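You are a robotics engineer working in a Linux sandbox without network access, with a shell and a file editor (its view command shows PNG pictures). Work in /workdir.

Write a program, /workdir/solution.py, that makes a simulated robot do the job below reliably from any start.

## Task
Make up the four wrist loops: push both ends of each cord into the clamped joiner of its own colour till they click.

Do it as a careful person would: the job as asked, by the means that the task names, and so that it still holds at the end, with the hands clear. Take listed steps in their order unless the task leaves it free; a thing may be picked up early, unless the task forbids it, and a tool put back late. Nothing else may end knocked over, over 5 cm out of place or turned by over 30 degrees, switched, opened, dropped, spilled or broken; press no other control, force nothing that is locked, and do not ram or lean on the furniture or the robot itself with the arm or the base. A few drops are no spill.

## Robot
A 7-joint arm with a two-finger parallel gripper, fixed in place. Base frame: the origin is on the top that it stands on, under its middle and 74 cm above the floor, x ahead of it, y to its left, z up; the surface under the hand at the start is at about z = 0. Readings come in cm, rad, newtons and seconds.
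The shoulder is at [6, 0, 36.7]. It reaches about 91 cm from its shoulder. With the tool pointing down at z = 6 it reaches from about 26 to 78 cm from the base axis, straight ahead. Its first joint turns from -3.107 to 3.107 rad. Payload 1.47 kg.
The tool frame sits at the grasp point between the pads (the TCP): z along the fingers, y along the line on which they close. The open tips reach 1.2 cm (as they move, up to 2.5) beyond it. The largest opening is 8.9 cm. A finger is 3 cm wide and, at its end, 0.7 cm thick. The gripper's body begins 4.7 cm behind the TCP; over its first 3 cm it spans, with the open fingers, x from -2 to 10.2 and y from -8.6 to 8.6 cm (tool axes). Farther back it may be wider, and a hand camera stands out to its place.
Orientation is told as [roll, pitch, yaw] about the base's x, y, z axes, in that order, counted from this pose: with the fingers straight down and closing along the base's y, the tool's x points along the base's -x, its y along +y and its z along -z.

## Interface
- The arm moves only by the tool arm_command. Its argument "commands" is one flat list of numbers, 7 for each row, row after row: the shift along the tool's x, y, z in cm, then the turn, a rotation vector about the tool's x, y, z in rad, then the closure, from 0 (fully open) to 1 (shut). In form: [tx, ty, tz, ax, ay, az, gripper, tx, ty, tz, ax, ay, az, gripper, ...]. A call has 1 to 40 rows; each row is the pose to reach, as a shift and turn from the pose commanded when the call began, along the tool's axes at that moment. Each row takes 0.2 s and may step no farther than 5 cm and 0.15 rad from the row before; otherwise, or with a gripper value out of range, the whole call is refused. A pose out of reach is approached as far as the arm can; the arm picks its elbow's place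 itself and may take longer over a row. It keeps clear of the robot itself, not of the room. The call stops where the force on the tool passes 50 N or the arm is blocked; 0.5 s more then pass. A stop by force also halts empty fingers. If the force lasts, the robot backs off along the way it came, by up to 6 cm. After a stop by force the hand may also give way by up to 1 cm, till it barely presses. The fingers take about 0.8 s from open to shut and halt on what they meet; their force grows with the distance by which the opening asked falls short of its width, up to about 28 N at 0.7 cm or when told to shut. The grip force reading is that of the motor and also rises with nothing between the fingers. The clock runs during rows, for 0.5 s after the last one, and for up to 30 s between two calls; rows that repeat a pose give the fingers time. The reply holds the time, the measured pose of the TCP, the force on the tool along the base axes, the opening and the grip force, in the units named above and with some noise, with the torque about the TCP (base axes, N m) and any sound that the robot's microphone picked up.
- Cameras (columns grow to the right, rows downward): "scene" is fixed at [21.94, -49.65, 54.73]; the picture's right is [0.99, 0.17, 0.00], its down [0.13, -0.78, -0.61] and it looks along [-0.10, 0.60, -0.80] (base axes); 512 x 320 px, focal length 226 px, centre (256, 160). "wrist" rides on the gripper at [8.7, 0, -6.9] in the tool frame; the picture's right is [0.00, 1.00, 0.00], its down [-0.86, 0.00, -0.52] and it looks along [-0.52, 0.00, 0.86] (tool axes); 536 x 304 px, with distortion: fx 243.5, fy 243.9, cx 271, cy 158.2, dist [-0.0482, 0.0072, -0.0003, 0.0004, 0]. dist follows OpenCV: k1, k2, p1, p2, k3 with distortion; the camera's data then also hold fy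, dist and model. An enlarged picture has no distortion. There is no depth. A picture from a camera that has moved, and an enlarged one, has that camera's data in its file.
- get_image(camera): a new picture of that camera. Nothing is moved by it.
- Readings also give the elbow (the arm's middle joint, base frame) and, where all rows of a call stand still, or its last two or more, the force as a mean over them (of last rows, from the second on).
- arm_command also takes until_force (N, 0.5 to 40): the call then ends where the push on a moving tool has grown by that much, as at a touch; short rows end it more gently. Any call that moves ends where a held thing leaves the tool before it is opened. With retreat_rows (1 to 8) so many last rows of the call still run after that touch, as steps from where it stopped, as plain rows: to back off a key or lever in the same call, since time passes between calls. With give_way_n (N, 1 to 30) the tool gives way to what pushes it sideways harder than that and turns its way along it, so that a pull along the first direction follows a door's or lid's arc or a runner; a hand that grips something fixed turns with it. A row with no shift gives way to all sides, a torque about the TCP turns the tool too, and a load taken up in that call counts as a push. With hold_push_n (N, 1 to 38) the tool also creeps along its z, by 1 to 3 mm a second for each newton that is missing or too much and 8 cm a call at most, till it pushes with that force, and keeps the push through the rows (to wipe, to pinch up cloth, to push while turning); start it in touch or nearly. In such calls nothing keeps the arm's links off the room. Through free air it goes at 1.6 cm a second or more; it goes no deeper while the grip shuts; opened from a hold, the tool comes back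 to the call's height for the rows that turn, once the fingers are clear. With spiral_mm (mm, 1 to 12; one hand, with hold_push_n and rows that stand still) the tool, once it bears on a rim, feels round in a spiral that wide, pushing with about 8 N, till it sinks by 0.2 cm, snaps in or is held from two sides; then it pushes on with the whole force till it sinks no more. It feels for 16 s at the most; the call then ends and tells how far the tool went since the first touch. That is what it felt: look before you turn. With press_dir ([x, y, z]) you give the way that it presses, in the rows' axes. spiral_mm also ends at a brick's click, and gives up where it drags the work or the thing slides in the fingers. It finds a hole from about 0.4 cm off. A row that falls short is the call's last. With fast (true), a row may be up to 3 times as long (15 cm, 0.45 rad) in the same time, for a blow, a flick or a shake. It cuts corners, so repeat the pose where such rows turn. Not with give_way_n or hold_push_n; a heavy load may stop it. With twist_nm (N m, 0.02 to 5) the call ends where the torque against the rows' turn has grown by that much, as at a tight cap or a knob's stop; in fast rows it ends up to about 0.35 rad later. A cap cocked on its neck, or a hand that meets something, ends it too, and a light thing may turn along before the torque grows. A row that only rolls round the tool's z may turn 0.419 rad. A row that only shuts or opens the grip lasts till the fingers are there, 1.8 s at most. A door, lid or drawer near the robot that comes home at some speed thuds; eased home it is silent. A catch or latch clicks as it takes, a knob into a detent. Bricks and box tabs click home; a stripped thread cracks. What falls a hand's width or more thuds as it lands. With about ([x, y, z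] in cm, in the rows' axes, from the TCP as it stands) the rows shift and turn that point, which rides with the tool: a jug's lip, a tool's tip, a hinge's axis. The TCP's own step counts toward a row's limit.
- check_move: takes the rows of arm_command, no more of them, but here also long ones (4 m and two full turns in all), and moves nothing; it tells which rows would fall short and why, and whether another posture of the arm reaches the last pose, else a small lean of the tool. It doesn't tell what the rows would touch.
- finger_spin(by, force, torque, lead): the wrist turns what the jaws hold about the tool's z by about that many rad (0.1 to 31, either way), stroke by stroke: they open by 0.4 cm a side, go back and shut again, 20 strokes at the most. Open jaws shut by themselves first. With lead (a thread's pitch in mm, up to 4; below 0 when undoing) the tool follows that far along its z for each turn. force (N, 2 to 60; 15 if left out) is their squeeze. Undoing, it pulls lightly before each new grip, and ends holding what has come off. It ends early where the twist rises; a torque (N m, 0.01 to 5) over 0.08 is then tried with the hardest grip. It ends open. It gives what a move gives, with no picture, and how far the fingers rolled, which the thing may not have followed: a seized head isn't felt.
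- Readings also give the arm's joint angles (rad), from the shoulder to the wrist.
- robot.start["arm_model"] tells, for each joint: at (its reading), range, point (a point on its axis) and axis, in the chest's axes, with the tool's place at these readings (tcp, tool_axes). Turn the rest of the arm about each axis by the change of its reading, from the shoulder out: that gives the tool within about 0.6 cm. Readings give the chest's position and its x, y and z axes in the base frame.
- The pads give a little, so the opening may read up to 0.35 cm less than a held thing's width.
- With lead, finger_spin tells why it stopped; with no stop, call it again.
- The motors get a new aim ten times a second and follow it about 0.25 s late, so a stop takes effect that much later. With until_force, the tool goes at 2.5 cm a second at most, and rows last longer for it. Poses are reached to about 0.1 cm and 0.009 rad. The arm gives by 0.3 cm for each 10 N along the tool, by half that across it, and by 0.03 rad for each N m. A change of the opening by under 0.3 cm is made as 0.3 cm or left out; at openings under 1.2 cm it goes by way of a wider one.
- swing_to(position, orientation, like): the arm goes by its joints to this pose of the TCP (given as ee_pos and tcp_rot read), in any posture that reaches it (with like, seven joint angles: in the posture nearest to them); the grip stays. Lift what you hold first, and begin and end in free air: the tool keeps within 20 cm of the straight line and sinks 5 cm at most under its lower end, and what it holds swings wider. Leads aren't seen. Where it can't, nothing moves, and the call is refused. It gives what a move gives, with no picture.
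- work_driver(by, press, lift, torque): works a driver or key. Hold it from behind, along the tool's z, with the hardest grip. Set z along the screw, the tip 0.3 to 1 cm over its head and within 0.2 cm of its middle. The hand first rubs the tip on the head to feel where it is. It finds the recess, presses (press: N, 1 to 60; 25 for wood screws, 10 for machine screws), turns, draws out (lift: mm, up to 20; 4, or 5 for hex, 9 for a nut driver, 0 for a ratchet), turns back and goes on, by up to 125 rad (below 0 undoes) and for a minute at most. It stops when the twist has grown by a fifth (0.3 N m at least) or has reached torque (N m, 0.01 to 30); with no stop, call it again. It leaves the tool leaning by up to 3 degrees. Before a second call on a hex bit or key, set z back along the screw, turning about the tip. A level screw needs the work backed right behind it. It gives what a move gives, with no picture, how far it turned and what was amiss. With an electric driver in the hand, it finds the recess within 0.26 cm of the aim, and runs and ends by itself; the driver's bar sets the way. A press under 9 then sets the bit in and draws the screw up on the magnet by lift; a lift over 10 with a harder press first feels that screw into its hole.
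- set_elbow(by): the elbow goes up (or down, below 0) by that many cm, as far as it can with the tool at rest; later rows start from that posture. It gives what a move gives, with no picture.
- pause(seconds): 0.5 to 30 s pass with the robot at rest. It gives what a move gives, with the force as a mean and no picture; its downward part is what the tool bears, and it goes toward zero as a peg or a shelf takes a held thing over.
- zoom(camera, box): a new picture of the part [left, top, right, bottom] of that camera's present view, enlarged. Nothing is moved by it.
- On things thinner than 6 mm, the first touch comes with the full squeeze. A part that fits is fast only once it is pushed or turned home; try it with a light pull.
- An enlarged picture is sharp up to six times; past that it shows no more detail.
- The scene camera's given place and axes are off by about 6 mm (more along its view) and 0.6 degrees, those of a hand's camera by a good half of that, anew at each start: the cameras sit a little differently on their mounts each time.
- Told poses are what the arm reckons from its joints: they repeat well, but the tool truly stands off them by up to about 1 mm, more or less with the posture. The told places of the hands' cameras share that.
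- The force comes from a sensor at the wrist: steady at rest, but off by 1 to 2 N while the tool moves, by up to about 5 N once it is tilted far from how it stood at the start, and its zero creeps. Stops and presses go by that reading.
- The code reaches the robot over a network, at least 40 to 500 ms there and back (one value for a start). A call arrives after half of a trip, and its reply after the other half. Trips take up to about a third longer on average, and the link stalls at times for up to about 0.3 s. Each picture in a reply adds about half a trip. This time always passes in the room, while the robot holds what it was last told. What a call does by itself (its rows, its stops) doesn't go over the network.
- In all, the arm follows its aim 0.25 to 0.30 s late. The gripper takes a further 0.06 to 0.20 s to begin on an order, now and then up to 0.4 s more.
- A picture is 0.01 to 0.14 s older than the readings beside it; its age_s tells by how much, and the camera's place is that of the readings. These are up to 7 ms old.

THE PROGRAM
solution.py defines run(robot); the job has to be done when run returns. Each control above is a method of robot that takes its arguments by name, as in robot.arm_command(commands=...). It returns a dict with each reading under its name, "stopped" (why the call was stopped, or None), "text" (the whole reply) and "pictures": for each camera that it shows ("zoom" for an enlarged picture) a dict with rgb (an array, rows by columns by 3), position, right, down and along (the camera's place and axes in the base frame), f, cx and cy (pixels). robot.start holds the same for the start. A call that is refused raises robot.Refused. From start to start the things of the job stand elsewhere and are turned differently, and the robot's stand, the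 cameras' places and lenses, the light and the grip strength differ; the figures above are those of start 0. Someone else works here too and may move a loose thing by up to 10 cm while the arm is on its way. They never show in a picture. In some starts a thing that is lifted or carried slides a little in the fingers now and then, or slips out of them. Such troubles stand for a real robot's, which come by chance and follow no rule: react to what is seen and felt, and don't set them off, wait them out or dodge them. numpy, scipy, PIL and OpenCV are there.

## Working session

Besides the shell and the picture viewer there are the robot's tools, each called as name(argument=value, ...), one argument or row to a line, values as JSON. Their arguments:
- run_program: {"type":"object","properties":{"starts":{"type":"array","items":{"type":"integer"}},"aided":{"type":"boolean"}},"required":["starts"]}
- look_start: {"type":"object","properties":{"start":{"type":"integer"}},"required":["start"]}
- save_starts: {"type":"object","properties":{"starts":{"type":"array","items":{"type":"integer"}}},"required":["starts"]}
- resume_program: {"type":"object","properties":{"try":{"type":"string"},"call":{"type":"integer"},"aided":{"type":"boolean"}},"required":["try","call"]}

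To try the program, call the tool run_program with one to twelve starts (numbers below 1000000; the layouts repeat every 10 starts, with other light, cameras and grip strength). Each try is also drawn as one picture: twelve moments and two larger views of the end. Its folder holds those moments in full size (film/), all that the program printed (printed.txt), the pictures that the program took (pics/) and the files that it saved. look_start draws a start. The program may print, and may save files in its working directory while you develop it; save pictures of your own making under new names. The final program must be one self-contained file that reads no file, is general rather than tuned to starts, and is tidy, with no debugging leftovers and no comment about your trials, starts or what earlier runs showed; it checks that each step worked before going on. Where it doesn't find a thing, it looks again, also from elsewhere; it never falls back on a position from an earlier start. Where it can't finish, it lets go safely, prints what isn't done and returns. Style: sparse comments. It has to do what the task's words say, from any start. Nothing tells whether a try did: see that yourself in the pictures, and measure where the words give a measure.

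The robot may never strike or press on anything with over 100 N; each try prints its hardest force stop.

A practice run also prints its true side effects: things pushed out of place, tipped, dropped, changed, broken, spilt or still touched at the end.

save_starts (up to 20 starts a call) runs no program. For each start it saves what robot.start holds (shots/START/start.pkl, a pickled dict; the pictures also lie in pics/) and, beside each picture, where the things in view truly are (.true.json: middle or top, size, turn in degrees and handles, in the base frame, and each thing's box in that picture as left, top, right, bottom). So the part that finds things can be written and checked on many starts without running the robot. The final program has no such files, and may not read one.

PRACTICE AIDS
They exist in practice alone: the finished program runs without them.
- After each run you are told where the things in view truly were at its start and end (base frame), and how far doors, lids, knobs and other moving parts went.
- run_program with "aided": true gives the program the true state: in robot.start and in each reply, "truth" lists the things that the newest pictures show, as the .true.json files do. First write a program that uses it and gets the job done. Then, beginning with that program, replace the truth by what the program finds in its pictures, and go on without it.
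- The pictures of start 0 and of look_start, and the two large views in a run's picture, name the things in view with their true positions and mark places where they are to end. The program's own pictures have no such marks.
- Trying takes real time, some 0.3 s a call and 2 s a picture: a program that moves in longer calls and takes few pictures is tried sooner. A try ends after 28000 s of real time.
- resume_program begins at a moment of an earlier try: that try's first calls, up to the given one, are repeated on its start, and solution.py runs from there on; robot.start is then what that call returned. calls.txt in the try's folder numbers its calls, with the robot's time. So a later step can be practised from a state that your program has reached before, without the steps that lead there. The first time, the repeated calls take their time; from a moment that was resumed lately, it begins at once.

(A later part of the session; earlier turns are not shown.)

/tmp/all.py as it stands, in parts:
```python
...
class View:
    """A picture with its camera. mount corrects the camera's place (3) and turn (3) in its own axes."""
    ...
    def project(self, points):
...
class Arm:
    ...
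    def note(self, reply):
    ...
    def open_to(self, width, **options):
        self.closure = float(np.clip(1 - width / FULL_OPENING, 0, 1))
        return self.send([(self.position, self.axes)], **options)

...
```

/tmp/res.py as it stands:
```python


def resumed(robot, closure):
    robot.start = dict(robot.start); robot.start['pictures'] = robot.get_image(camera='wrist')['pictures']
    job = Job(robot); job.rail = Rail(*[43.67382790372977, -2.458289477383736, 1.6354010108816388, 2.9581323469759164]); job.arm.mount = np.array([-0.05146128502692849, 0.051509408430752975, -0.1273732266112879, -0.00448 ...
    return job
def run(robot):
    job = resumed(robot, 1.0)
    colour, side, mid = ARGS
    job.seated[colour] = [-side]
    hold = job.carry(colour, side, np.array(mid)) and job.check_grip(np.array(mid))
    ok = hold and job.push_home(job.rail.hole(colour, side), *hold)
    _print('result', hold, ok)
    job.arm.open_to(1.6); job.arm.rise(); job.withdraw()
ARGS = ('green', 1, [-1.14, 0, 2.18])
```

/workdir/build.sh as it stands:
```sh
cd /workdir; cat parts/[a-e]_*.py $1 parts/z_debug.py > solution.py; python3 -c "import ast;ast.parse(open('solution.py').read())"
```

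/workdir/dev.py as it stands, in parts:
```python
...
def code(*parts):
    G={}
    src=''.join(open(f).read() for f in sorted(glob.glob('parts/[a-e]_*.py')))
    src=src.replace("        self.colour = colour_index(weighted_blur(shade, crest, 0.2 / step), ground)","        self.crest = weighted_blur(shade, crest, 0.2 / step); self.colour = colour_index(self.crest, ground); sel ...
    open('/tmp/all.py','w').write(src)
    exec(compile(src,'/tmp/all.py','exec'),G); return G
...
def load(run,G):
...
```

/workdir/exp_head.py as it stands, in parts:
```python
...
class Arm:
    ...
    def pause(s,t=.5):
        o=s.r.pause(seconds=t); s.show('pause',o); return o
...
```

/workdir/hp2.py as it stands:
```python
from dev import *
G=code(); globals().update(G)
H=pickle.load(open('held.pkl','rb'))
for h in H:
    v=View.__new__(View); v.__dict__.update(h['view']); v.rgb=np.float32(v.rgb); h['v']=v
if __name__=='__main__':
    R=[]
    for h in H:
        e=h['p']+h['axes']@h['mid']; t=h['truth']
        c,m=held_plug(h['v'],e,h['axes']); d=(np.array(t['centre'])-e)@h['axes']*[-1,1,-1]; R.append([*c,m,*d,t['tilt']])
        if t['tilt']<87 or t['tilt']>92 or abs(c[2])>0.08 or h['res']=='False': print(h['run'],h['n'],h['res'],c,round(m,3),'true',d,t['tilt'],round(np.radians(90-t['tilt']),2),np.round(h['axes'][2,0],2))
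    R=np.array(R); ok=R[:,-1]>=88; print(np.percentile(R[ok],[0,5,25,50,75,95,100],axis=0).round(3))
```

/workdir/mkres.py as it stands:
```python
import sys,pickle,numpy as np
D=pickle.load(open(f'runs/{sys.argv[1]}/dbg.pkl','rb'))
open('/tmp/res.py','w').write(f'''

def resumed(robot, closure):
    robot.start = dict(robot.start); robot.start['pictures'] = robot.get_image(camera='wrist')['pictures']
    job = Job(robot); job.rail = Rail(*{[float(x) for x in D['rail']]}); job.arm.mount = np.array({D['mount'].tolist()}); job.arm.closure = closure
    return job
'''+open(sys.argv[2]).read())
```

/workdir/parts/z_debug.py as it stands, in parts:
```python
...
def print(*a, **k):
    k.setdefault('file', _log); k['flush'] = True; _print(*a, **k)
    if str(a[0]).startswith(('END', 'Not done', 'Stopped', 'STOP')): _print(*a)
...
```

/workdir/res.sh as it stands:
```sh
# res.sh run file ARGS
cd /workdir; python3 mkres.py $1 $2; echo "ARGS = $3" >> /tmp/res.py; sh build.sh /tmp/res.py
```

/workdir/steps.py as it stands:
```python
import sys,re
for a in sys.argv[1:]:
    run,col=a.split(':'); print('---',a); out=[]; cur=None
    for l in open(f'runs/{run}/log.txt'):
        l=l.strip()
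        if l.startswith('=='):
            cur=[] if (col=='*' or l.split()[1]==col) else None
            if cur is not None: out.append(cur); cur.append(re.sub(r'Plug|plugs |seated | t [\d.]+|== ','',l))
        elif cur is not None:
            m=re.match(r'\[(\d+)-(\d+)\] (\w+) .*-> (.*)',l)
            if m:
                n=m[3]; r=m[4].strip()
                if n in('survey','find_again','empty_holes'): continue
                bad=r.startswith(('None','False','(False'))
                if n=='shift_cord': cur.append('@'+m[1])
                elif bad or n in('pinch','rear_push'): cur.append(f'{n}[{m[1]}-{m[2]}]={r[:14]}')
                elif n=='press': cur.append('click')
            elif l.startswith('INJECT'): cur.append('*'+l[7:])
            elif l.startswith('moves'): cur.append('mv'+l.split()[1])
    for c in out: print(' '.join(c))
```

```bash
cd /workdir && cat > r_look.py <<'EOF'
def run(robot):
    job = resumed(robot, 1 - 1.6 / 8.88)
    arm = job.arm
    robot.get_image(camera='scene')
    v = View(robot.get_image(camera='scene')['pictures']['scene'])
    p = v.project(arm.position)
    robot.zoom(camera='scene', box=[float(p[0]-64), float(p[1]-40), float(p[0]+64), float(p[1]+40)])
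    arm.open_to(5); _print(arm.force, arm.sounds)
    arm.note(robot.pause(seconds=0.5)); _print(arm.force, arm.sounds)
    robot.get_image(camera='wrist')
    arm.open_to(1.6); _print(arm.force, arm.sounds)
    robot.get_image(camera='wrist')
EOF
sh res.sh 026_start44 r_look.py "None"; sed -n 708,722p runs/026_start44/trace.txt | cut -c1-150
```

```text
708 1073.7 straight<settle<shut_round [21.32, -26.59, 3.66] [-0.002, 0.0, 2.906] F [0.2, -0.5, 0.6] w 1.8 0.1 q [-1.04, 0.35, 0.0, 2.78, 0.0, 0.02, -0
709 1074.7 straight<settle<shut_round [21.47, -26.59, 3.78] [0.0, 0.0, 2.906] F [0.1, -0.5, 0.7] w 1.8 0.1 q [-1.04, 0.34, 0.0, 2.78, 0.0, 0.02, -0.81
710 1078.0 straight<shut_round<pinch [21.47, -26.63, 2.52] [0.0, 0.0, 2.906] F [-0.1, -0.5, 1.2] w 1.8 0.1 q [-1.04, 0.4, 0.0, 2.76, 0.0, -0.02, -0.81
711 1079.1 straight<shut_round<pinch [21.37, -26.62, 2.53] [0.0, 0.0, 2.906] F [0.0, -0.7, 0.8] w 1.8 0.1 q [-1.05, 0.4, 0.0, 2.77, 0.0, -0.02, -0.82]
712 1080.8 open_to<shut_round<pinch [21.36, -26.62, 2.53] [0.0, 0.0, 2.908] F [-0.19, -0.57, 0.72] w 0.4 27.6 q [-1.05, 0.4, 0.0, 2.77, 0.0, -0.02, -0
713 1083.3 rise<shift_cord<g [21.31, -26.54, 6.99] [-0.002, -0.002, 2.908] F [-0.8, -1.0, -0.2] w 0.4 27.6 q [-1.04, 0.19, -0.0, 2.81, 0.0, 0.14, -0.8
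714 1085.1 glide<shift_cord<g [22.12, -26.66, 7.0] [0.0, -0.009, -2.924] F [-2.5, -1.5, -0.2] w 0.4 28.1 q [-1.1, 0.2, 0.05, 2.79, -0.12, 0.15, -1.15]
715 1087.5 straight<set_down<shift_cord [22.14, -26.69, 2.9] [0.0, -0.002, -2.927] F [-1.3, -1.0, 0.8] w 0.4 27.9 q [-1.06, 0.39, -0.0, 2.76, -0.15, -
716 1088.6 open_to<set_down<shift_cord [22.2, -26.67, 2.93] [0.0, -0.002, -2.927] F [-1.08, -0.94, 0.7] w 1.6 0.1 q [-1.06, 0.39, -0.0, 2.75, -0.15, 0
717 1090.7 rise<set_down<shift_cord [22.08, -26.63, 9.49] [0.0, -0.004, -2.929] F [-1.6, -1.2, -0.2] w 1.6 0.1 q [-1.17, 0.08, 0.13, 2.81, -0.05, 0.25
718 1092.7 swing<travel<go [22.44, -35.67, 11.2] [-0.164, 0.286, -2.737] F [-13.6, 3.1, -5.2] w 1.6 0.1 q [-1.21, 0.3, -0.04, 2.35, 0.43, 0.73, -2.03]
719 1093.8 swing<travel<go [27.18, -35.13, 12.13] [-0.009, 0.22, -2.594] F [-1.1, -0.2, 0.2] w 1.64 0.5 q [-1.11, 0.24, 0.02, 2.43, 0.43, 0.54, -2.02]
720 1095.0 travel<go<look_at [27.34, -35.13, 12.2] [0.002, 0.22, -2.592] F [-0.31, -0.48, 0.71] w 1.6 0.1 q [-1.12, 0.23, 0.03, 2.44, 0.44, 0.52, -2.0
721 zoom close_up<look_at<find_again 0.96 times; it has an f, cx and cy of its own 
722 1097.2 swing<travel<go [16.4, -27.55, 12.07] [0.0, 0.0, -2.984] F [-0.1, -0.6, 0.5] w 1.6 0.0 q [-1.09, -0.08, -0.13, 2.88, -0.03, 0.35, -1.34] e 
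```

resume_program(
  try="026_start44",
  call=133,
  aided=true,
)

```text
start 44: the program ran to its end; ended at 204 s after 9 calls; force stops 0; side effects: none; picture: runs/027_start44/film.png
truly, at the start (base frame, cm): red loop cord middle [35.1, -21.7, 0.2]; red cord end middle [25.9, -25.6, 0.5], turned 100.0 degrees; red cord end middle [25.2, -21.3, 0.5], turned 100.0 degrees; black loop cord middle [15.3, -73.3, 0.3]; black cord end middle [5.4, -72.4, 0.5], turned 72.0 degrees; black cord end middle [6.8, -68.2, 0.5], turned 72.0 degrees; green loop cord middle [26.4, -8.3, 0.3]; green cord end middle [16.5, -8.0, 0.5], turned 75.0 degrees; green cord end middle [17.6, -3.7, 0.5], turned 75.0 degrees; blue loop cord middle [17.2, -52.6, 0.3]; blue cord end middle [10.6, -60.0, 0.5], turned 125.0 degrees; blue cord end middle [8.0, -56.5, 0.5], turned 125.0 degrees
truly, at the end (base frame, cm): red loop cord middle [35.1, -21.7, 0.2]; red cord end middle [25.2, -21.3, 0.5], turned 100.0 degrees; black loop cord middle [15.3, -73.3, 0.3]; black cord end middle [5.4, -72.4, 0.5], turned 72.0 degrees; black cord end middle [6.8, -68.2, 0.5], turned 72.0 degrees; green loop cord middle [26.4, -8.3, 0.3]; green cord end middle [16.5, -8.0, 0.5], turned 75.0 degrees; green cord end middle [17.6, -3.7, 0.5], turned 75.0 degrees; blue loop cord middle [15.9, -27.9, 1.6]; blue cord end middle [8.1, -25.9, 3.0], turned 90.0 degrees; blue cord end middle [7.6, -21.0, 0.5], turned 62.0 degrees
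[ 0.05  0.12 -0.21] []
[ 0.23 -0.28  0.03] []
[ 0.22 -0.27  0.02] []
END t 203.8 calls 9 pics 6 real 13 failures {'red': 0, 'black': 0, 'green': 0, 'blue': 0}
```

```bash
cd /workdir && ls runs/027_start44/pics; cat mont.py | head -20; cat raw.py
```

```text
162_wrist.json
162_wrist.png
163_scene.json
163_scene.png
164_scene.json
164_scene.png
165_zoom.json
165_zoom.png
168_wrist.json
168_wrist.png
170_wrist.json
170_wrist.png
import sys,cv2,numpy as np,glob
def mont(files,out,cols=3,w=536,h=None):
    ims=[]
    for f in files:
        im=cv2.imread(f) if isinstance(f,str) else f
        s=w/im.shape[1]
        if h and im.shape[0]*s>h: s=h/im.shape[0]
        im=cv2.resize(im,None,fx=s,fy=s,interpolation=cv2.INTER_AREA if s<1 else cv2.INTER_CUBIC)
        if isinstance(f,str): cv2.putText(im,f.split('/')[-1][:-4],(2,12),0,0.45,(255,0,255),1)
        ims.append(im)
    H=max(i.shape[0] for i in ims)
    rows=(len(ims)+cols-1)//cols
    M=np.zeros((rows*H,cols*(w+1),3),np.uint8)
    for k,i in enumerate(ims): M[k//cols*H:k//cols*H+i.shape[0],k%cols*(w+1):k%cols*(w+1)+i.shape[1]]=i
    cv2.imwrite(out,M)
if __name__=='__main__':
    mont(sys.argv[3:],'pics/m.png',int(sys.argv[1]),int(sys.argv[2]))
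# usage: raw.py COLS run:n ...
from dev import *
G=code(); globals().update(G)
ims=[]; DD={}
for a in sys.argv[2:]:
    r,n=a.split(':'); n=int(n); r=sorted(glob.glob('runs/*'+r))[-1][5:] if not r.startswith('0') else r
    if r not in DD: DD={r:load(r,G)}
    D=DD[r]; n=max(k for k in D['views'] if k<=n); v=D['views'][n]
    im=np.ascontiguousarray(np.uint8(v.rgb)[...,::-1]); cv2.putText(im,r[-2:]+':'+str(n)+' '+v.who[1],(2,14),0,.5,(255,255,255),1); ims.append(im)
c=int(sys.argv[1]); mont(ims,'pics/m.png',c,1800//c,1800//c*304//536)
```

```bash
cd /workdir && python3 mont.py 2 800 runs/027_start44/pics/{162_wrist,165_zoom,168_wrist,170_wrist}.png
```

```text
(no output)
```

View /workdir/pics/m.png

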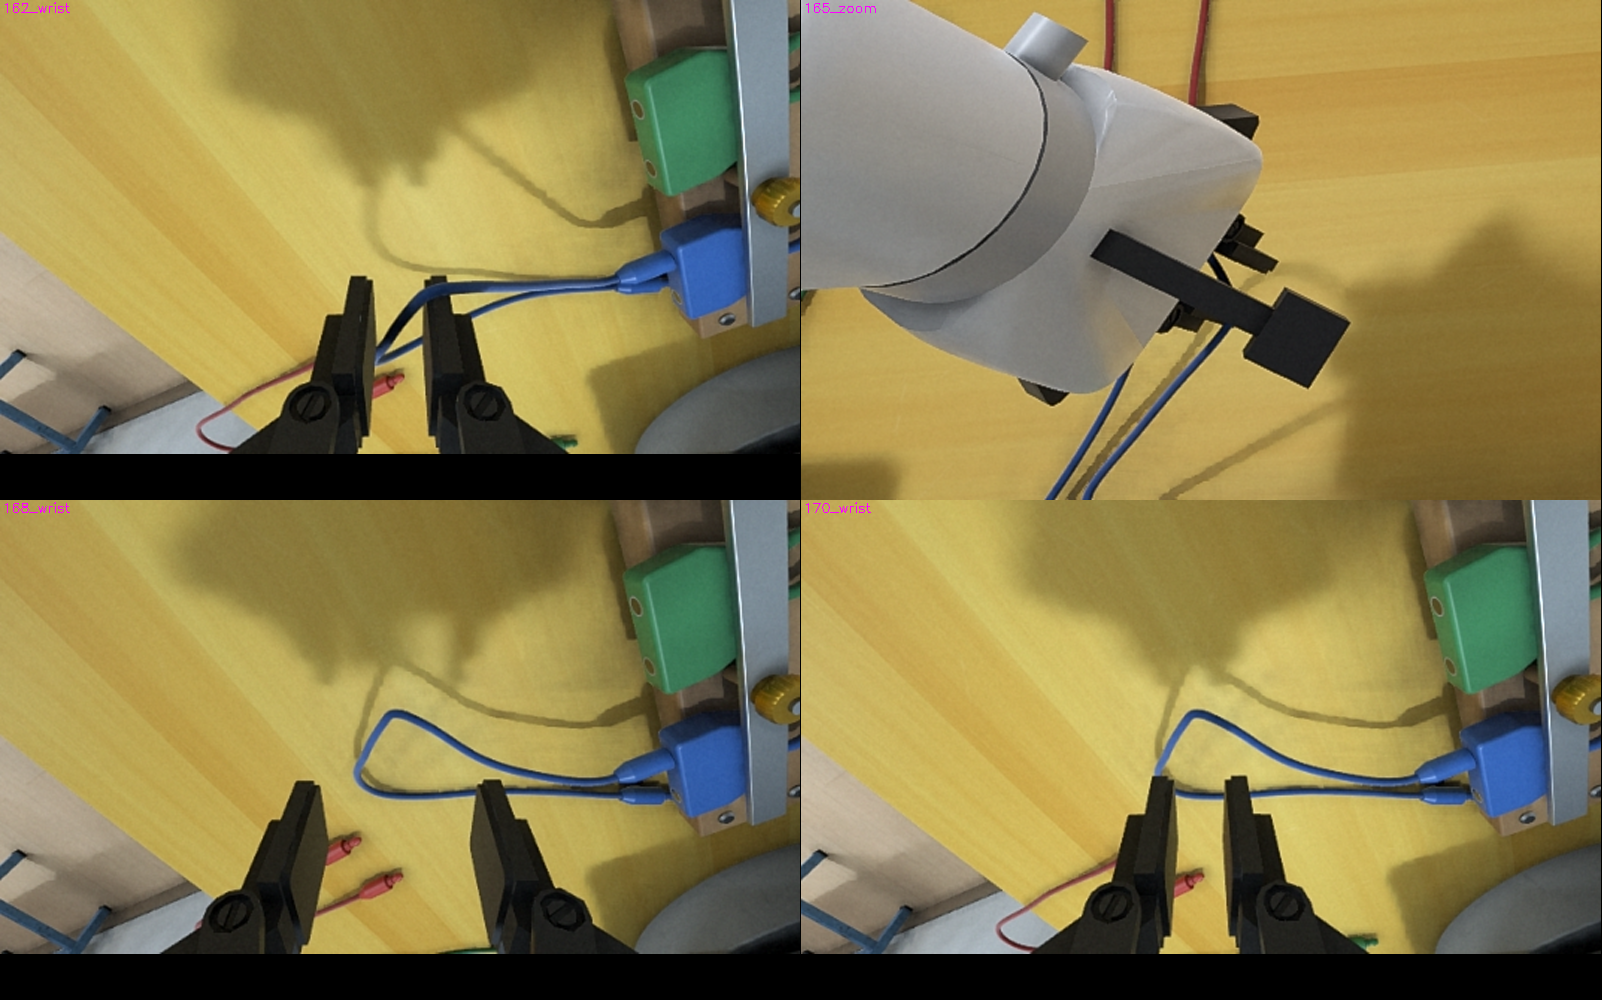

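```bash
cd /workdir && python3 steps.py 026_start44:blue | cut -c1-170 | tail -50; python3 raw.py 3 026_start44:669 026_start44:689 026_start44:734 026_start49:700 026_start49:741 026_start47:710
```

```text
--- 026_start44:blue
blue [] ((10.94 -59.94 215) (8.17 -56.57 215)) pts 182 *half press rear_push[74-93]=True
blue [-1] () pts 130 mv22 pinch[117-127]=True @110
blue [-1] ((15.43 -34.47 231)) pts 150 mv58 pinch[148-158]=True @142
blue [-1] ((19.49 -41.23 249)) pts 144
blue [1] ((14.44 -24.69 156)) pts 126 check_grip[668-669]=None
blue [1] ((14.75 -25.09 166)) pts 125 check_grip[688-689]=None
blue [1] ((14.72 -25.19 167)) pts 126 mv0 @695
blue [1] ((22.51 -26.86 160)) pts 134 mv2 pinch[702-712]=True @698
blue [1] ((15.36 -27.71 189)) pts 135 check_grip[733-734]=None
blue [1] ((14.72 -25.30 168)) pts 138 check_grip[753-754]=None
blue [1] ((14.90 -25.26 169)) pts 137 mv15 pinch[772-780]=True @768
blue [1] ((14.78 -32.20 192)) pts 151 check_grip[803-804]=None
blue [1] ((14.46 -25.19 167)) pts 141 check_grip[826-827]=None
blue [1] ((14.51 -25.03 163)) pts 138 mv14 pinch[841-851]=True @833
blue [1] ((14.93 -30.83 189)) pts 143 check_grip[878-879]=None
blue [1] ((14.78 -25.26 168)) pts 143 check_grip[901-902]=None
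blue [1] ((14.49 -25.08 164)) pts 138 mv32 pinch[916-923]=True @908
blue [1] ((16.92 -31.45 198)) pts 151 check_grip[950-951]=None
blue [1] ((14.71 -25.27 168)) pts 141 check_grip[973-974]=None
blue [1] ((14.49 -25.09 163)) pts 142 mv12 pinch[984-991]=True @980
```

View /workdir/pics/m.png

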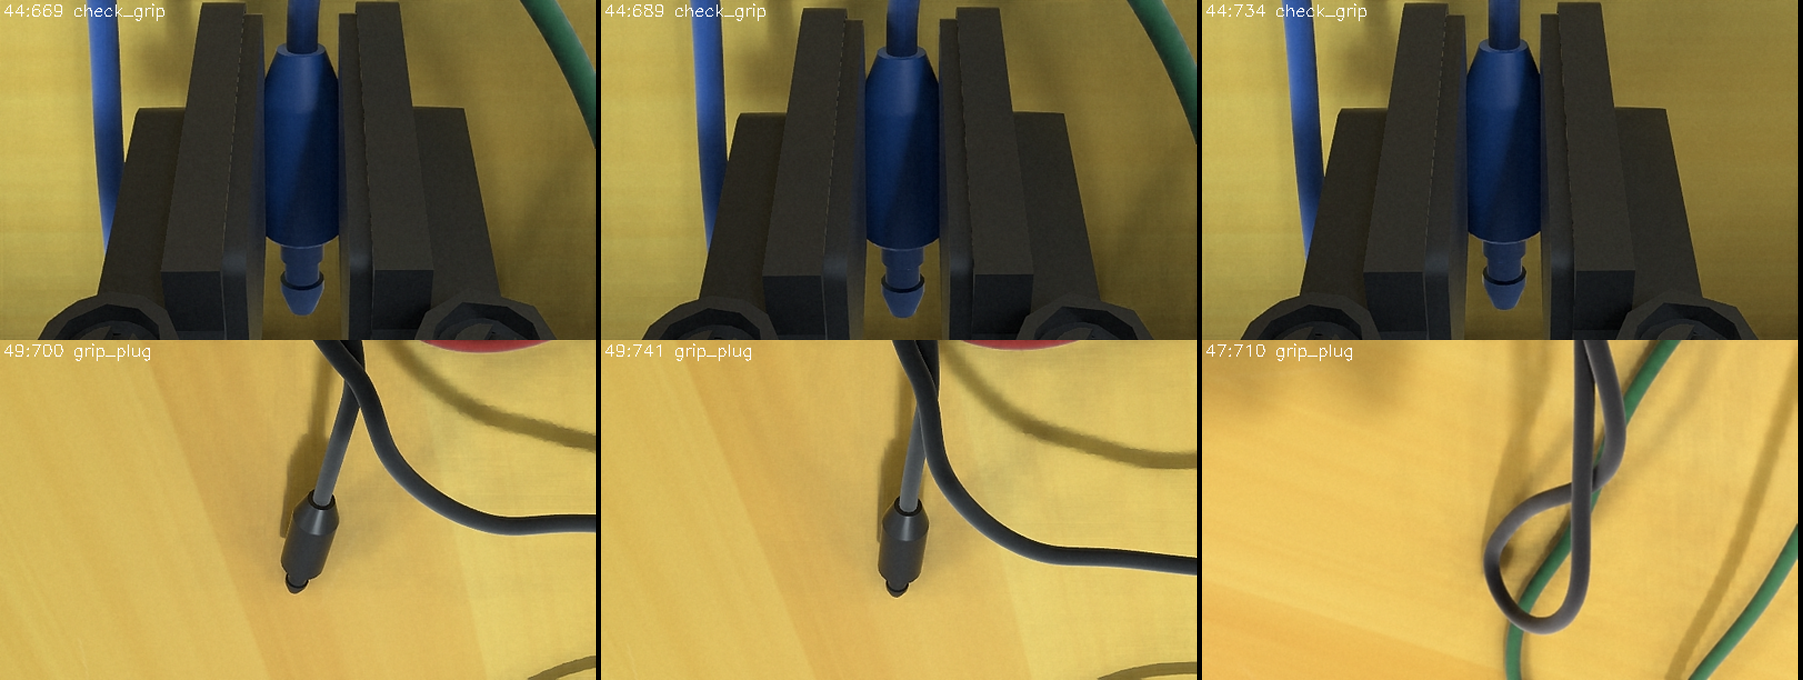

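```bash
cd /workdir && cat dev.py; cat hp5.py; grep -n "grip_plug\|check_grip" runs/026_start44/log.txt | tail -22 | cut -c1-150; sed -n 655,669p runs/026_start44/trace.txt | cut -c1-140
```

```text
import pickle,sys,glob,time,cv2,numpy as np
from mont import mont
np.set_printoptions(precision=2,suppress=True,linewidth=170)
def code(*parts):
    G={}
    src=''.join(open(f).read() for f in sorted(glob.glob('parts/[a-e]_*.py')))
    src=src.replace("        self.colour = colour_index(weighted_blur(shade, crest, 0.2 / step), ground)","        self.crest = weighted_blur(shade, crest, 0.2 / step); self.colour = colour_index(self.crest, ground); self.patch = patch; self.shade = shade").replace("            ends = self.at(own","            plug.info = (score.max(), misfit); ends = self.at(own")
    open('/tmp/all.py','w').write(src)
    exec(compile(src,'/tmp/all.py','exec'),G); return G
BGR=[(0,0,255),(0,0,0),(0,200,0),(255,80,0)]
def draw(S,cords,plugs,truth=None):
    im=np.ascontiguousarray(np.uint8(np.clip(S.patch*np.where(S.table,1,np.where(S.seen,.55,.2))[...,None],0,255))[...,::-1])
    P=lambda p:tuple(int(round(x)) for x in S.grid.pixels(p))
    for c in cords: cv2.circle(im,P(c[:2]),1,[(160,160,255),(255,255,255),(120,255,120),(255,255,0)][int(c[3])],-1)
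    for k,p in plugs:
        cv2.arrowedLine(im,P(p.place(-1.75,0.)),P(p.place(1.75,0.)),(255,0,255),1,tipLength=.25); cv2.circle(im,P(p.middle),22,BGR[k],1)
    r,c=np.nonzero(S.seen)
    if len(r): im=im[r.min():r.max()+1,c.min():c.max()+1]
    return np.ascontiguousarray(im[::-1])
def load(run,G):
    D=pickle.load(open(f'runs/{run}/dbg.pkl','rb'))
    D['rail']=G['Rail'](*D['rail']); V={}
    for n,who,p,T in D['pics']:
        p['rgb']=cv2.imdecode(p['rgb'],1); V[n]=G['View'](p,D['mount']); V[n].who=who; V[n].truth=T
    D['views']=V
    for n,a,h,shape in D['sights']:
        V[n].hidden=np.unpackbits(h)[:shape[0]*shape[1]].reshape(shape); V[n].args=a
    return D
def scat(x,y,cols,title='',S=560,lim=None):
    im=np.full((S,S,3),255,np.uint8); x0,x1,y0,y1=lim or (*np.percentile(x,[.1,99.9]),*np.percentile(y,[.1,99.9]))
    X=lambda v:int((v-x0)/(x1-x0)*(S-1)); Y=lambda v:int((y1-v)/(y1-y0)*(S-1))
    for lo,hi,f,ax in ((x0,x1,X,0),(y0,y1,Y,1)):
        st=10**np.floor(np.log10((hi-lo)/2)); st*=[1,2,5][int(np.searchsorted([10,20],(hi-lo)/st))] if (hi-lo)/st>=5 else .5
        for t in np.arange(np.ceil(lo/st)*st,hi,st):
            p=f(t); cv2.line(im,*(((p,0),(p,S)) if ax==0 else ((0,p),(S,p))),(220,220,220)); cv2.putText(im,'%.3g'%round(t,6),(p,S-4) if ax==0 else (2,p),0,.4,(90,90,90))
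    for a,b,c in zip(x,y,cols): cv2.circle(im,(X(a),Y(b)),1,c,-1)
    cv2.putText(im,title,(50,14),0,.5,(0,0,0)); return im
from hp2 import *
import multiprocessing as mp
def one(i):
    h=H[i]; e=h['p']+h['axes']@h['mid']; t=h['truth']; S=np.array([-1,1,-1])
    c,m=held_plug(h['v'],e,h['axes']); p=np.radians(t['tilt']-90)
    tip=(np.array(t['centre'])-e)@h['axes']*S+1.75*np.array([np.cos(p),0,np.sin(p)])
    lean=-c[2] if c[2]<-0.05 else 0
    return [*c,m,p,*(np.array([1.75+c[0]-np.clip(c[0],-.15,.15),c[1],tip_rise(-lean)])-tip)]
with mp.Pool() as P: R=np.array(P.map(one,range(len(H))))
err=R[:,2]-R[:,4]; print('err',np.percentile(err,[0,2,10,50,90,98,100]).round(3),'misfit',np.percentile(R[:,3],[50,90,99,100]).round(3), 'tip',np.percentile(R[:,5:],[0,2,50,98,100],axis=0).T.round(2).tolist())
for h,r,e in zip(H,R,err):
    if abs(e)>0.07 or r[2]<-0.05 or abs(r[0])>0.25: print('  ',h['run'],h['n'],h['res'],r.round(2),r[3].round(3))
150:[659-666] grip_plug (blue Plug(14.44 -24.69 156)) -> [-1.11  0.    2.21] 
152:[668-669] check_grip ([-1.11  0.    2.21]) -> None 
155:[679-686] grip_plug (blue Plug(14.75 -25.09 166)) -> [-1.05  0.    2.23] 
157:[688-689] check_grip ([-1.05  0.    2.23]) -> None 
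170:[724-731] grip_plug (blue Plug(15.36 -27.71 189)) -> [-1.11  0.    2.22] 
172:[733-734] check_grip ([-1.11  0.    2.22]) -> None 
175:[744-751] grip_plug (blue Plug(14.72 -25.30 168)) -> [-1.12  0.    2.22] 
177:[753-754] check_grip ([-1.12  0.    2.22]) -> None 
185:[791-801] grip_plug (blue Plug(14.78 -32.20 192)) -> [-1.11  0.    2.23] 
187:[803-804] check_grip ([-1.11  0.    2.23]) -> None 
190:[814-824] grip_plug (blue Plug(14.46 -25.19 167)) -> [-1.12 -0.    2.18] 
192:[826-827] check_grip ([-1.12 -0.    2.18]) -> None 
200:[866-876] grip_plug (blue Plug(14.93 -30.83 189)) -> [-1.09  0.    2.15] 
202:[878-879] check_grip ([-1.09  0.    2.15]) -> None 
205:[889-899] grip_plug (blue Plug(14.78 -25.26 168)) -> [-1.14  0.    2.19] 
207:[901-902] check_grip ([-1.14  0.    2.19]) -> None 
215:[938-948] grip_plug (blue Plug(16.92 -31.45 198)) -> [-1.08  0.    2.24] 
217:[950-951] check_grip ([-1.08  0.    2.24]) -> None 
220:[961-971] grip_plug (blue Plug(14.71 -25.27 168)) -> [-1.08  0.    2.16] 
222:[973-974] check_grip ([-1.08  0.    2.16]) -> None 
239:[1072-1082] grip_plug (green Plug(31.98 -25.91 77)) -> [-1.13 -0.    2.21] 
241:[1086-1087] check_grip ([-1.13 -0.    2.21]) -> ([-2.88  0.03  2.21] 0.000) 
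655 zoom close_up<look_at<work_on 1.01 times; it has an f, cx and cy of its own 
656 999.6 swing<travel<go [18.05, -34.87, 12.04] [0.002, 0.204, -3.135] F [0.0, -0.5, 0.5] w 1.6 0.1 q [-1.24, 0.11, -0.02, 2.64, 0.55, 0.38
657 1001.7 swing<travel<go [15.41, -25.15, 12.03] [0.0, -0.004, 2.717] F [0.0, -0.5, 0.8] w 1.6 0.1 q [-1.22, -0.16, 0.01, 2.96, 0.0, 0.34, 
658 1002.8 travel<go<hover_over [15.46, -25.14, 11.99] [-0.002, -0.004, 2.717] F [0.1, -0.67, 0.59] w 1.6 0.1 q [-1.22, -0.15, 0.01, 2.96, 0
659 check_move can_reach<hover_over<reach_plug every row is in reach 
660 zoom close_up<grip_plug<g 3.45 times; it has an f, cx and cy of its own 
661 1004.5 open_to<shut_round<grip_plug [15.46, -25.14, 11.99] [-0.002, -0.004, 2.717] F [0.06, -0.69, 0.61] w 2.12 0.1 q [-1.22, -0.15, 0.0
662 1005.8 straight<shut_round<grip_plug [15.65, -25.31, 5.66] [0.004, 0.0, 2.874] F [0.0, -0.5, 0.3] w 2.12 0.0 q [-1.19, 0.2, -0.01, 2.92,
663 1007.3 straight<shut_round<grip_plug [15.64, -25.37, 3.71] [0.004, 0.0, 2.874] F [0.0, -0.6, 0.5] w 2.12 0.1 q [-1.2, 0.31, -0.01, 2.9, 
664 1010.5 straight<shut_round<grip_plug [15.63, -25.38, 2.53] [0.004, 0.0, 2.874] F [0.2, -0.4, 1.1] w 2.12 0.0 q [-1.2, 0.37, -0.0, 2.88, 
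665 1011.7 straight<shut_round<grip_plug [15.61, -25.31, 2.74] [-0.007, 0.007, 2.884] F [0.2, -0.5, 0.4] w 2.12 0.1 q [-1.24, 0.36, 0.02, 2.
666 1013.0 open_to<shut_round<grip_plug [15.62, -25.3, 2.73] [-0.007, 0.007, 2.884] F [0.09, -0.48, 0.4] w 1.04 28.1 q [-1.24, 0.36, 0.02, 2
667 1016.4 rise<carry<_carry [15.57, -25.26, 9.43] [-0.007, 0.007, 2.884] F [0.1, -0.5, 0.2] w 1.04 27.6 q [-1.31, -0.01, 0.11, 2.95, 0.05, 
668 1019.7 glide<carry<_carry [15.57, -25.68, 5.12] [0.003, -0.002, -3.098] F [0.0, -0.5, 0.5] w 1.04 28.1 q [-1.24, 0.23, -0.01, 2.9, -0.14
669 zoom close_up<check_grip<g 3.65 times; it has an f, cx and cy of its own 
```

```bash
cd /workdir && cat hp.py | head -40; cat hp2.py | head -30
```

```text
# collects held-plug close-ups with the tool pose and the outcome of the press
from dev import *
import re
G=code(); globals().update(G)
out=[]
for run in sorted(glob.glob('runs/02[1-9]_start*'))+sorted(glob.glob('runs/0[3-9]?_start*')):
    run=run[5:]
    try: D=load(run,G)
    except Exception as e: print(run,e); continue
    L=open((glob.glob(f'runs/{run}/log.txt')+[f'runs/{run}/printed.txt'])[0]).read().split('\n'); T={}
    for l in open(f'runs/{run}/trace.txt'):
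        m=re.match(r'(\d+) [\d.]+ \S+ (\[.*?\]) (\[.*?\])',l)
        if m: T[int(m[1])]=(np.array(eval(m[2])),np.array(eval(m[3])))
    for i,l in enumerate(L):
        m=re.match(r'\[(\d+)-(\d+)\] check_grip \(\[(.*?)\]\) -> (.*)',l)
        if not m: continue
        n=int(m[2]); mid=np.array(m[3].split(),float); p,r=T[max(k for k in T if k<n)]
        res='-'
        for l2 in L[i+1:i+5]:
            if l2.startswith('INJECT'): res='inj'; break
            mm=re.search(r'\] press .*-> \((\w+) ',l2)
            if mm: res=mm[1]; break
            if l2.startswith('=='): break
        v=D['views'][n]; ax=Rotation.from_euler('xyz',r).as_matrix()@TOOL_DOWN; E=[t for t in (v.truth or []) if t['name'].endswith('cord end')]; tr=min(E,key=lambda t:np.linalg.norm(t['centre']-(p+ax@mid))) if E else None; v.truth=None
        out.append(dict(run=run,n=n,mid=mid,p=p,axes=Rotation.from_euler('xyz',r).as_matrix()@TOOL_DOWN,res=res,truth=tr,view={k:(np.uint8(x) if k=='rgb' else x) for k,x in v.__dict__.items()}))
pickle.dump(out,open('held.pkl','wb')); print(len(out))
from dev import *
G=code(); globals().update(G)
H=pickle.load(open('held.pkl','rb'))
for h in H:
    v=View.__new__(View); v.__dict__.update(h['view']); v.rgb=np.float32(v.rgb); h['v']=v
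if __name__=='__main__':
    R=[]
    for h in H:
        e=h['p']+h['axes']@h['mid']; t=h['truth']
        c,m=held_plug(h['v'],e,h['axes']); d=(np.array(t['centre'])-e)@h['axes']*[-1,1,-1]; R.append([*c,m,*d,t['tilt']])
        if t['tilt']<87 or t['tilt']>92 or abs(c[2])>0.08 or h['res']=='False': print(h['run'],h['n'],h['res'],c,round(m,3),'true',d,t['tilt'],round(np.radians(90-t['tilt']),2),np.round(h['axes'][2,0],2))
    R=np.array(R); ok=R[:,-1]>=88; print(np.percentile(R[ok],[0,5,25,50,75,95,100],axis=0).round(3))
```

```bash
cd /workdir && ls runs/*/dbg.pkl | wc -l; python3 hp.py | tail -3 | cut -c1-150; python3 hp5.py | cut -c1-200
```

```text
62
022_start44 [Errno 2] No such file or directory: 'runs/022_start44/dbg.pkl'
022_start48 [Errno 2] No such file or directory: 'runs/022_start48/dbg.pkl'
301
err [-0.06 -0.02 -0.    0.02  0.04  0.1   0.13] misfit [0.01 0.02 0.03 0.07] tip [[-0.22, -0.15, 0.02, 0.28, 0.37], [-0.13, -0.11, 0.03, 0.16, 0.18], [-1.07, -1.01, -0.02, 0.08, 0.16]]
   021_start48 110 - [-0.08  0.01  0.08  0.02  0.    0.   -0.03  0.02] 0.023
   022_start43 712 True [-0.32  0.03  0.13  0.01  0.   -0.15  0.05 -0.03] 0.013
   023_start40 637 False [-0.18 -0.03 -0.17  0.01 -0.17  0.22 -0.01 -0.02] 0.006
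   023_start40 701 False [ 0.    0.   -0.16  0.01 -0.17  0.04 -0.01 -0.03] 0.005
   023_start41 387 inj [-0.1   0.06 -0.06  0.02  0.   -0.08 -0.04  0.04] 0.021
   023_start42 535 False [-0.08  0.06 -0.31  0.01 -0.31  0.2   0.08 -0.05] 0.01
   023_start42 625 False [ 0.03  0.08 -0.3   0.01 -0.3   0.11  0.17 -0.07] 0.014
   023_start42 721 - [ 0.95  0.05 -0.18  0.07 -0.3   0.15  0.08  0.03] 0.067
   023_start42 857 False [ 0.06  0.1  -0.22  0.02 -0.23  0.01  0.17 -0.08] 0.022
   023_start44 529 True [-0.26  0.08  0.09  0.03  0.   -0.22  0.07 -0.02] 0.029
   023_start47 215 False [ 0.01  0.04 -0.23  0.01 -0.24  0.11  0.11  0.  ] 0.007
   023_start47 570 True [ 0.08  0.06 -0.07  0.01 -0.09  0.06  0.09  0.03] 0.008
   023_start47 612 - [-0.39  0.03  0.17  0.02  0.05 -0.15  0.04 -0.17] 0.023
   023_start47 833 False [ 0.05  0.06 -0.08  0.01 -0.1   0.09  0.07 -0.06] 0.007
   023_start47 896 False [ 0.11  0.04 -0.14  0.01 -0.16  0.1   0.05 -0.01] 0.006
   023_start49 658 True [ 0.11  0.03 -0.12  0.01 -0.14  0.03 -0.06  0.08] 0.007
   024_start47 4 - [-0.01  0.09 -0.24  0.01 -0.24  0.1   0.13 -0.04] 0.009
   025_start42 5 - [-0.11  0.11 -0.31  0.02 -0.31  0.18  0.11 -0.01] 0.023
   026_start40 547 - [ 0.05 -0.06 -0.15  0.01 -0.17  0.01  0.02  0.01] 0.007
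   026_start42 564 - [ 0.14  0.06 -0.12  0.01 -0.12 -0.03  0.13 -0.09] 0.007
   026_start43 726 - [-0.04  0.05 -0.12  0.01 -0.12  0.04  0.02 -0.03] 0.007
   026_start44 669 - [-0.12  0.02  0.46  0.01  0.37  0.26  0.05 -1.02] 0.014
   026_start44 734 - [-0.19  0.04  0.44  0.01  0.35  0.3   0.05 -1.01] 0.014
   026_start44 754 - [-0.12  0.03  0.45  0.02  0.37  0.28  0.13 -1.06] 0.015
   026_start44 827 - [-0.18  0.04  0.47  0.02  0.35  0.33  0.12 -1.01] 0.016
   026_start44 879 - [-0.15  0.02  0.47  0.01  0.37  0.37  0.07 -1.02] 0.013
   026_start44 902 - [-0.21  0.01  0.47  0.01  0.37  0.34  0.08 -1.02] 0.01
   026_start44 951 - [-0.16  0.06  0.45  0.02  0.35  0.3   0.07 -1.01] 0.019
   026_start45 585 - [-0.02 -0.01 -0.33  0.01 -0.33  0.19  0.05 -0.14] 0.01
   026_start46 688 - [-0.12 -0.03 -0.17  0.01 -0.17  0.14 -0.07 -0.08] 0.006
   026_start47 114 - [ 0.02  0.03  0.08  0.02  0.    0.04  0.04 -0.06] 0.019
   026_start47 223 - [ 0.12  0.04 -0.06  0.01 -0.09  0.1   0.07  0.02] 0.007
   026_start47 1066 - [ 0.15  0.06 -0.05  0.01 -0.1   0.16  0.05 -0.02] 0.01
```

```bash
cd /workdir && cat > gp.py <<'EOF'
# all grip_plug calls that gave None: why?
from dev import *
import re
G=code(); globals().update(G)
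for run in sorted(glob.glob('runs/02[1-9]_start*'))+sorted(glob.glob('runs/0[3-9]?_start*')):
    run=run[5:]
    if len(sys.argv)>1 and run[:3] not in sys.argv[1:]: continue
    try: L=open((glob.glob(f'runs/{run}/log.txt')+[f'runs/{run}/printed.txt'])[0]).read().split('\n')
    except Exception: continue
    M=[m for m in (re.match(r'\[(\d+)-(\d+)\] grip_plug \((\w+) Plug\((.*?)\)\) -> None',l) for l in L) if m]
    if not M: continue
    try: D=load(run,G)
    except Exception: continue
    for m in M:
        n=int(m[1])+1; v=D['views'][n]; x,y,a=map(float,m[4].split())
        E=[t for t in (v.truth or []) if t['name'].endswith('cord end')]
        t=min(E,key=lambda t:np.hypot(t['centre'][0]-x,t['centre'][1]-y)) if E else None
        print(run,n,int(m[2])-n,m[3],x,y,a,'|',t and (t['name'][:5],np.round(t['centre'],1).tolist(),t.get('tilt')))
EOF
python3 gp.py
```

```text
021_start44 227 6 red 24.84 -30.44 108.0 | ('red c', [24.8, -30.4, 0.5], 90)
022_start43 182 1 blue 41.44 -31.16 91.0 | ('blue ', [41.5, -31.2, 0.6], 86)
022_start43 620 1 black 33.58 -15.21 78.0 | ('black', [33.6, -15.3, 0.5], 90)
022_start43 627 1 black 33.61 -15.29 78.0 | ('black', [33.6, -15.3, 0.5], 90)
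023_start44 555 1 blue 16.81 -36.71 198.0 | ('blue ', [16.9, -36.7, 0.5], 90)
023_start44 563 1 blue 16.96 -36.71 197.0 | ('blue ', [16.9, -36.7, 0.5], 90)
023_start47 673 1 green 42.28 -5.75 109.0 | ('green', [42.4, -5.8, 0.5], 90)
023_start47 683 1 green 42.25 -5.61 111.0 | ('green', [42.4, -5.8, 0.5], 90)
026_start43 482 8 blue 52.15 -26.8 5.0 | ('blue ', [52.1, -26.7, 0.5], 90)
026_start43 500 8 blue 51.97 -26.83 7.0 | ('blue ', [52.1, -26.7, 0.5], 90)
026_start43 658 1 green 41.43 -16.13 105.0 | ('green', [41.4, -16.1, 0.7], 74)
026_start47 348 1 blue 32.02 -8.63 99.0 | ('blue ', [32.1, -8.6, 0.6], 80)
026_start47 710 0 black 43.33 -14.59 294.0 | ('green', [45.4, -3.1, 0.5], 90)
026_start47 859 1 blue 30.88 -8.71 108.0 | ('blue ', [30.9, -8.7, 0.6], 80)
026_start49 700 0 black 42.96 -15.07 357.0 | ('black', [43.1, -15.0, 0.9], 66)
026_start49 711 0 black 43.17 -14.91 346.0 | ('black', [43.1, -15.0, 0.9], 66)
026_start49 741 0 black 42.77 -13.76 357.0 | ('black', [43.0, -13.7, 0.9], 64)
```

```bash
cd /workdir && head -22 runs/026_start44/log.txt | cut -c1-160; python3 - <<'EOF'
from dev import *
G=code(); D=load('026_start44',G)
print([n for n in D['views'] if 45<n<145])
for n in D['views']:
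    if 45<n<145: print(n,[(np.round(t['centre'],1).tolist()) for t in (D['views'][n].truth or []) if t['name'].startswith('blue cord end')])
EOF
```

```text
[27-47] survey ((red black green blue) [ 19.86 -75.57   0.  ]) -> None 
== blue seated [] plugs (Plug(10.94 -59.94 215) Plug(8.17 -56.57 215)) pts 182 t 60.9
[51-61] grip_plug (blue Plug(10.94 -59.94 215)) -> [-1.09  0.    2.22] 
[61-65] carry (blue -1 [-1.09  0.    2.22]) -> True 
[65-66] check_grip ([-1.09  0.    2.22]) -> ([-2.84  0.09  2.22] 0.000) 
[66-72] line_up ([  7.54 -25.99   2.9 ] [-2.84  0.09  2.22] [[ 1.    0.05  0.  ]
 [ 0.05 -1.    0.  ]
 [ 0.    0.   -1.  ]]) -> [  7.54 -26.03   2.9 ] 
INJECT half press
force [6.27 0.14 0.8 ] []
[72-74] press ([  7.54 -26.03   2.9 ] [-2.84  0.09  2.22] [[ 1.    0.05  0.  ]
 [ 0.05 -1.    0.  ]
 [ 0.    0.   -1.  ]]) -> (False 0.336) 
[83-93] press ([  7.54 -26.03   2.9 ] [-4.91  0.09  2.2 ] [[ 1.    0.05  0.  ]
 [ 0.05 -1.    0.  ]
 [ 0.    0.   -1.  ]]) -> (True 1.220) 
[74-93] rear_push ([  7.54 -26.03   2.9 ] 0.090) -> True 
[96-110] find_again (blue [ 16.68 -40.35   1.81]) -> None 
== blue seated [-1] plugs () pts 130 t 160.7
moves 22 (([ 22.09 -29.41   0.  ] 12.398 [ 18.09 -33.41   0.  ] 1.500))
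[117-127] pinch (blue [ 22.09 -29.41   0.  ] 12.398) -> True 
[110-133] shift_cord (blue) -> [ 18.42 -32.38   9.45] 
[47, 52, 66, 68, 99, 103, 107, 110, 118, 142]
47 [[10.6, -60.0, 0.5], [8.0, -56.5, 0.5]]
52 [[10.6, -60.0, 0.5], [8.0, -56.5, 0.5]]
66 [[14.4, -25.6, 3.0], [18.2, -36.2, 0.5]]
68 [[11.1, -25.7, 3.0], [12.7, -31.5, 0.5]]
99 [[8.1, -25.9, 2.9], [9.1, -26.1, 0.5]]
103 [[8.1, -25.9, 2.9], [9.1, -26.1, 0.5]]
107 [[8.1, -25.9, 2.9], [9.1, -26.1, 0.5]]
110 [[8.1, -25.9, 2.9], [9.1, -26.1, 0.5]]
118 [[8.1, -25.9, 2.9], [9.1, -26.1, 0.5]]
142 [[15.7, -34.6, 1.1], [16.5, -43.1, 0.5]]
```

```bash
cd /workdir && cat steps.py; for s in 0 1 2 3 4 5 6 7 8 9; do f=runs/021_start4$s/log.txt; [ -f $f ] || f=runs/021_start4$s/printed.txt; echo 4$s $(grep -c "shift_cord" $f) $(grep END $f | cut -c1-120); done; cat plan2.py
```

```text
import sys,re
for a in sys.argv[1:]:
    run,col=a.split(':'); print('---',a); out=[]; cur=None
    for l in open(f'runs/{run}/log.txt'):
        l=l.strip()
        if l.startswith('=='):
            cur=[] if (col=='*' or l.split()[1]==col) else None
            if cur is not None: out.append(cur); cur.append(re.sub(r'Plug|plugs |seated | t [\d.]+|== ','',l))
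        elif cur is not None:
            m=re.match(r'\[(\d+)-(\d+)\] (\w+) .*-> (.*)',l)
            if m:
                n=m[3]; r=m[4].strip()
                if n in('survey','find_again','empty_holes'): continue
                bad=r.startswith(('None','False','(False'))
                if n=='shift_cord': cur.append('@'+m[1])
                elif bad or n in('pinch','rear_push'): cur.append(f'{n}[{m[1]}-{m[2]}]={r[:14]}')
                elif n=='press': cur.append('click')
            elif l.startswith('INJECT'): cur.append('*'+l[7:])
            elif l.startswith('moves'): cur.append('mv'+l.split()[1])
    for c in out: print(' '.join(c))
40 1 END t 594.5 calls 413 pics 51 real 1074 failures {'red': 2, 'black': 2, 'green': 2, 'blue': 3}
41 2 END t 574.7 calls 418 pics 53 real 1062 failures {'red': 2, 'black': 3, 'green': 2, 'blue': 3}
42 1 END t 663.4 calls 438 pics 60 real 1191 failures {'red': 2, 'black': 3, 'green': 2, 'blue': 2}
43 0 END t 651.1 calls 418 pics 53 real 1148 failures {'red': 2, 'black': 2, 'green': 2, 'blue': 2}
44 7 END t 873.5 calls 601 pics 77 real 1528 failures {'red': 3, 'black': 2, 'green': 3, 'blue': 8}
45 1 END t 673.7 calls 463 pics 56 real 1201 failures {'red': 2, 'black': 3, 'green': 2, 'blue': 2}
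46 0 END t 650.0 calls 424 pics 47 real 1157 failures {'red': 2, 'black': 2, 'green': 2, 'blue': 2}
47 2 END t 658.2 calls 428 pics 52 real 1165 failures {'red': 2, 'black': 3, 'green': 2, 'blue': 3}
48 2 END t 671.9 calls 469 pics 55 real 1192 failures {'red': 3, 'black': 4, 'green': 2, 'blue': 2}
49 2 END t 605.5 calls 443 pics 52 real 1096 failures {'red': 2, 'black': 3, 'green': 2, 'blue': 3}
# plan2.py COLS run:colour[:n0:n1]   states with the move that was really made
from plan import *
ims=[]
for a in sys.argv[2:]:
    run,col,*rng=a.split(':'); D=load(run,G); rng=[int(x) for x in rng] or [0,9999]
    T=[(int(m[1]),m[2],np.array(eval(m[3])),eval(m[4])[2]) for m in (re.match(r'(\d+) [\d.]+ (\S+) (\[.*?\]) (\[.*?\])',l) for l in open(f'runs/{run}/trace.txt')) if m]
    S=D['states']
    for i,st in enumerate(S):
        if st[1]!=col or not rng[0]<=st[0]<=rng[1]: continue
        end=S[i+1][0] if i+1<len(S) else 1e9
        job=state(D,st); sc=8; im=picture(job,'',[],False,sc); P=lambda p:tuple(int(x) for x in (np.array(job.rail.local(p))+[50,13])*sc)
        A=[t for t in T if st[0]<t[0]<=end and t[1].startswith('open_to<shut_round<pinch')][-1:]; B=[t for t in T if st[0]<t[0]<=end and t[1].startswith('open_to<set_down<shift')]
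        for t in A+B: cv2.line(im,P(t[2]-2*heading(t[3])),P(t[2]+2*heading(t[3])),(255,0,255),2)
        if A and B: cv2.arrowedLine(im,P(A[0][2]),P(B[0][2]),(255,0,255),1)
        im=np.ascontiguousarray(im[8*sc:45*sc,22*sc:78*sc]); cv2.putText(im,f'{run[-2:]}:{st[0]} {st[1]}',(5,15),0,.5,(0,0,0),1); ims.append(im)
c=int(sys.argv[1]); mont(ims,'pics/m.png',c,1800//c)
```

```bash
cd /workdir && python3 raw.py 2 026_start44:99 026_start44:103 026_start44:107 026_start44:110
```

```text
(no output)
```

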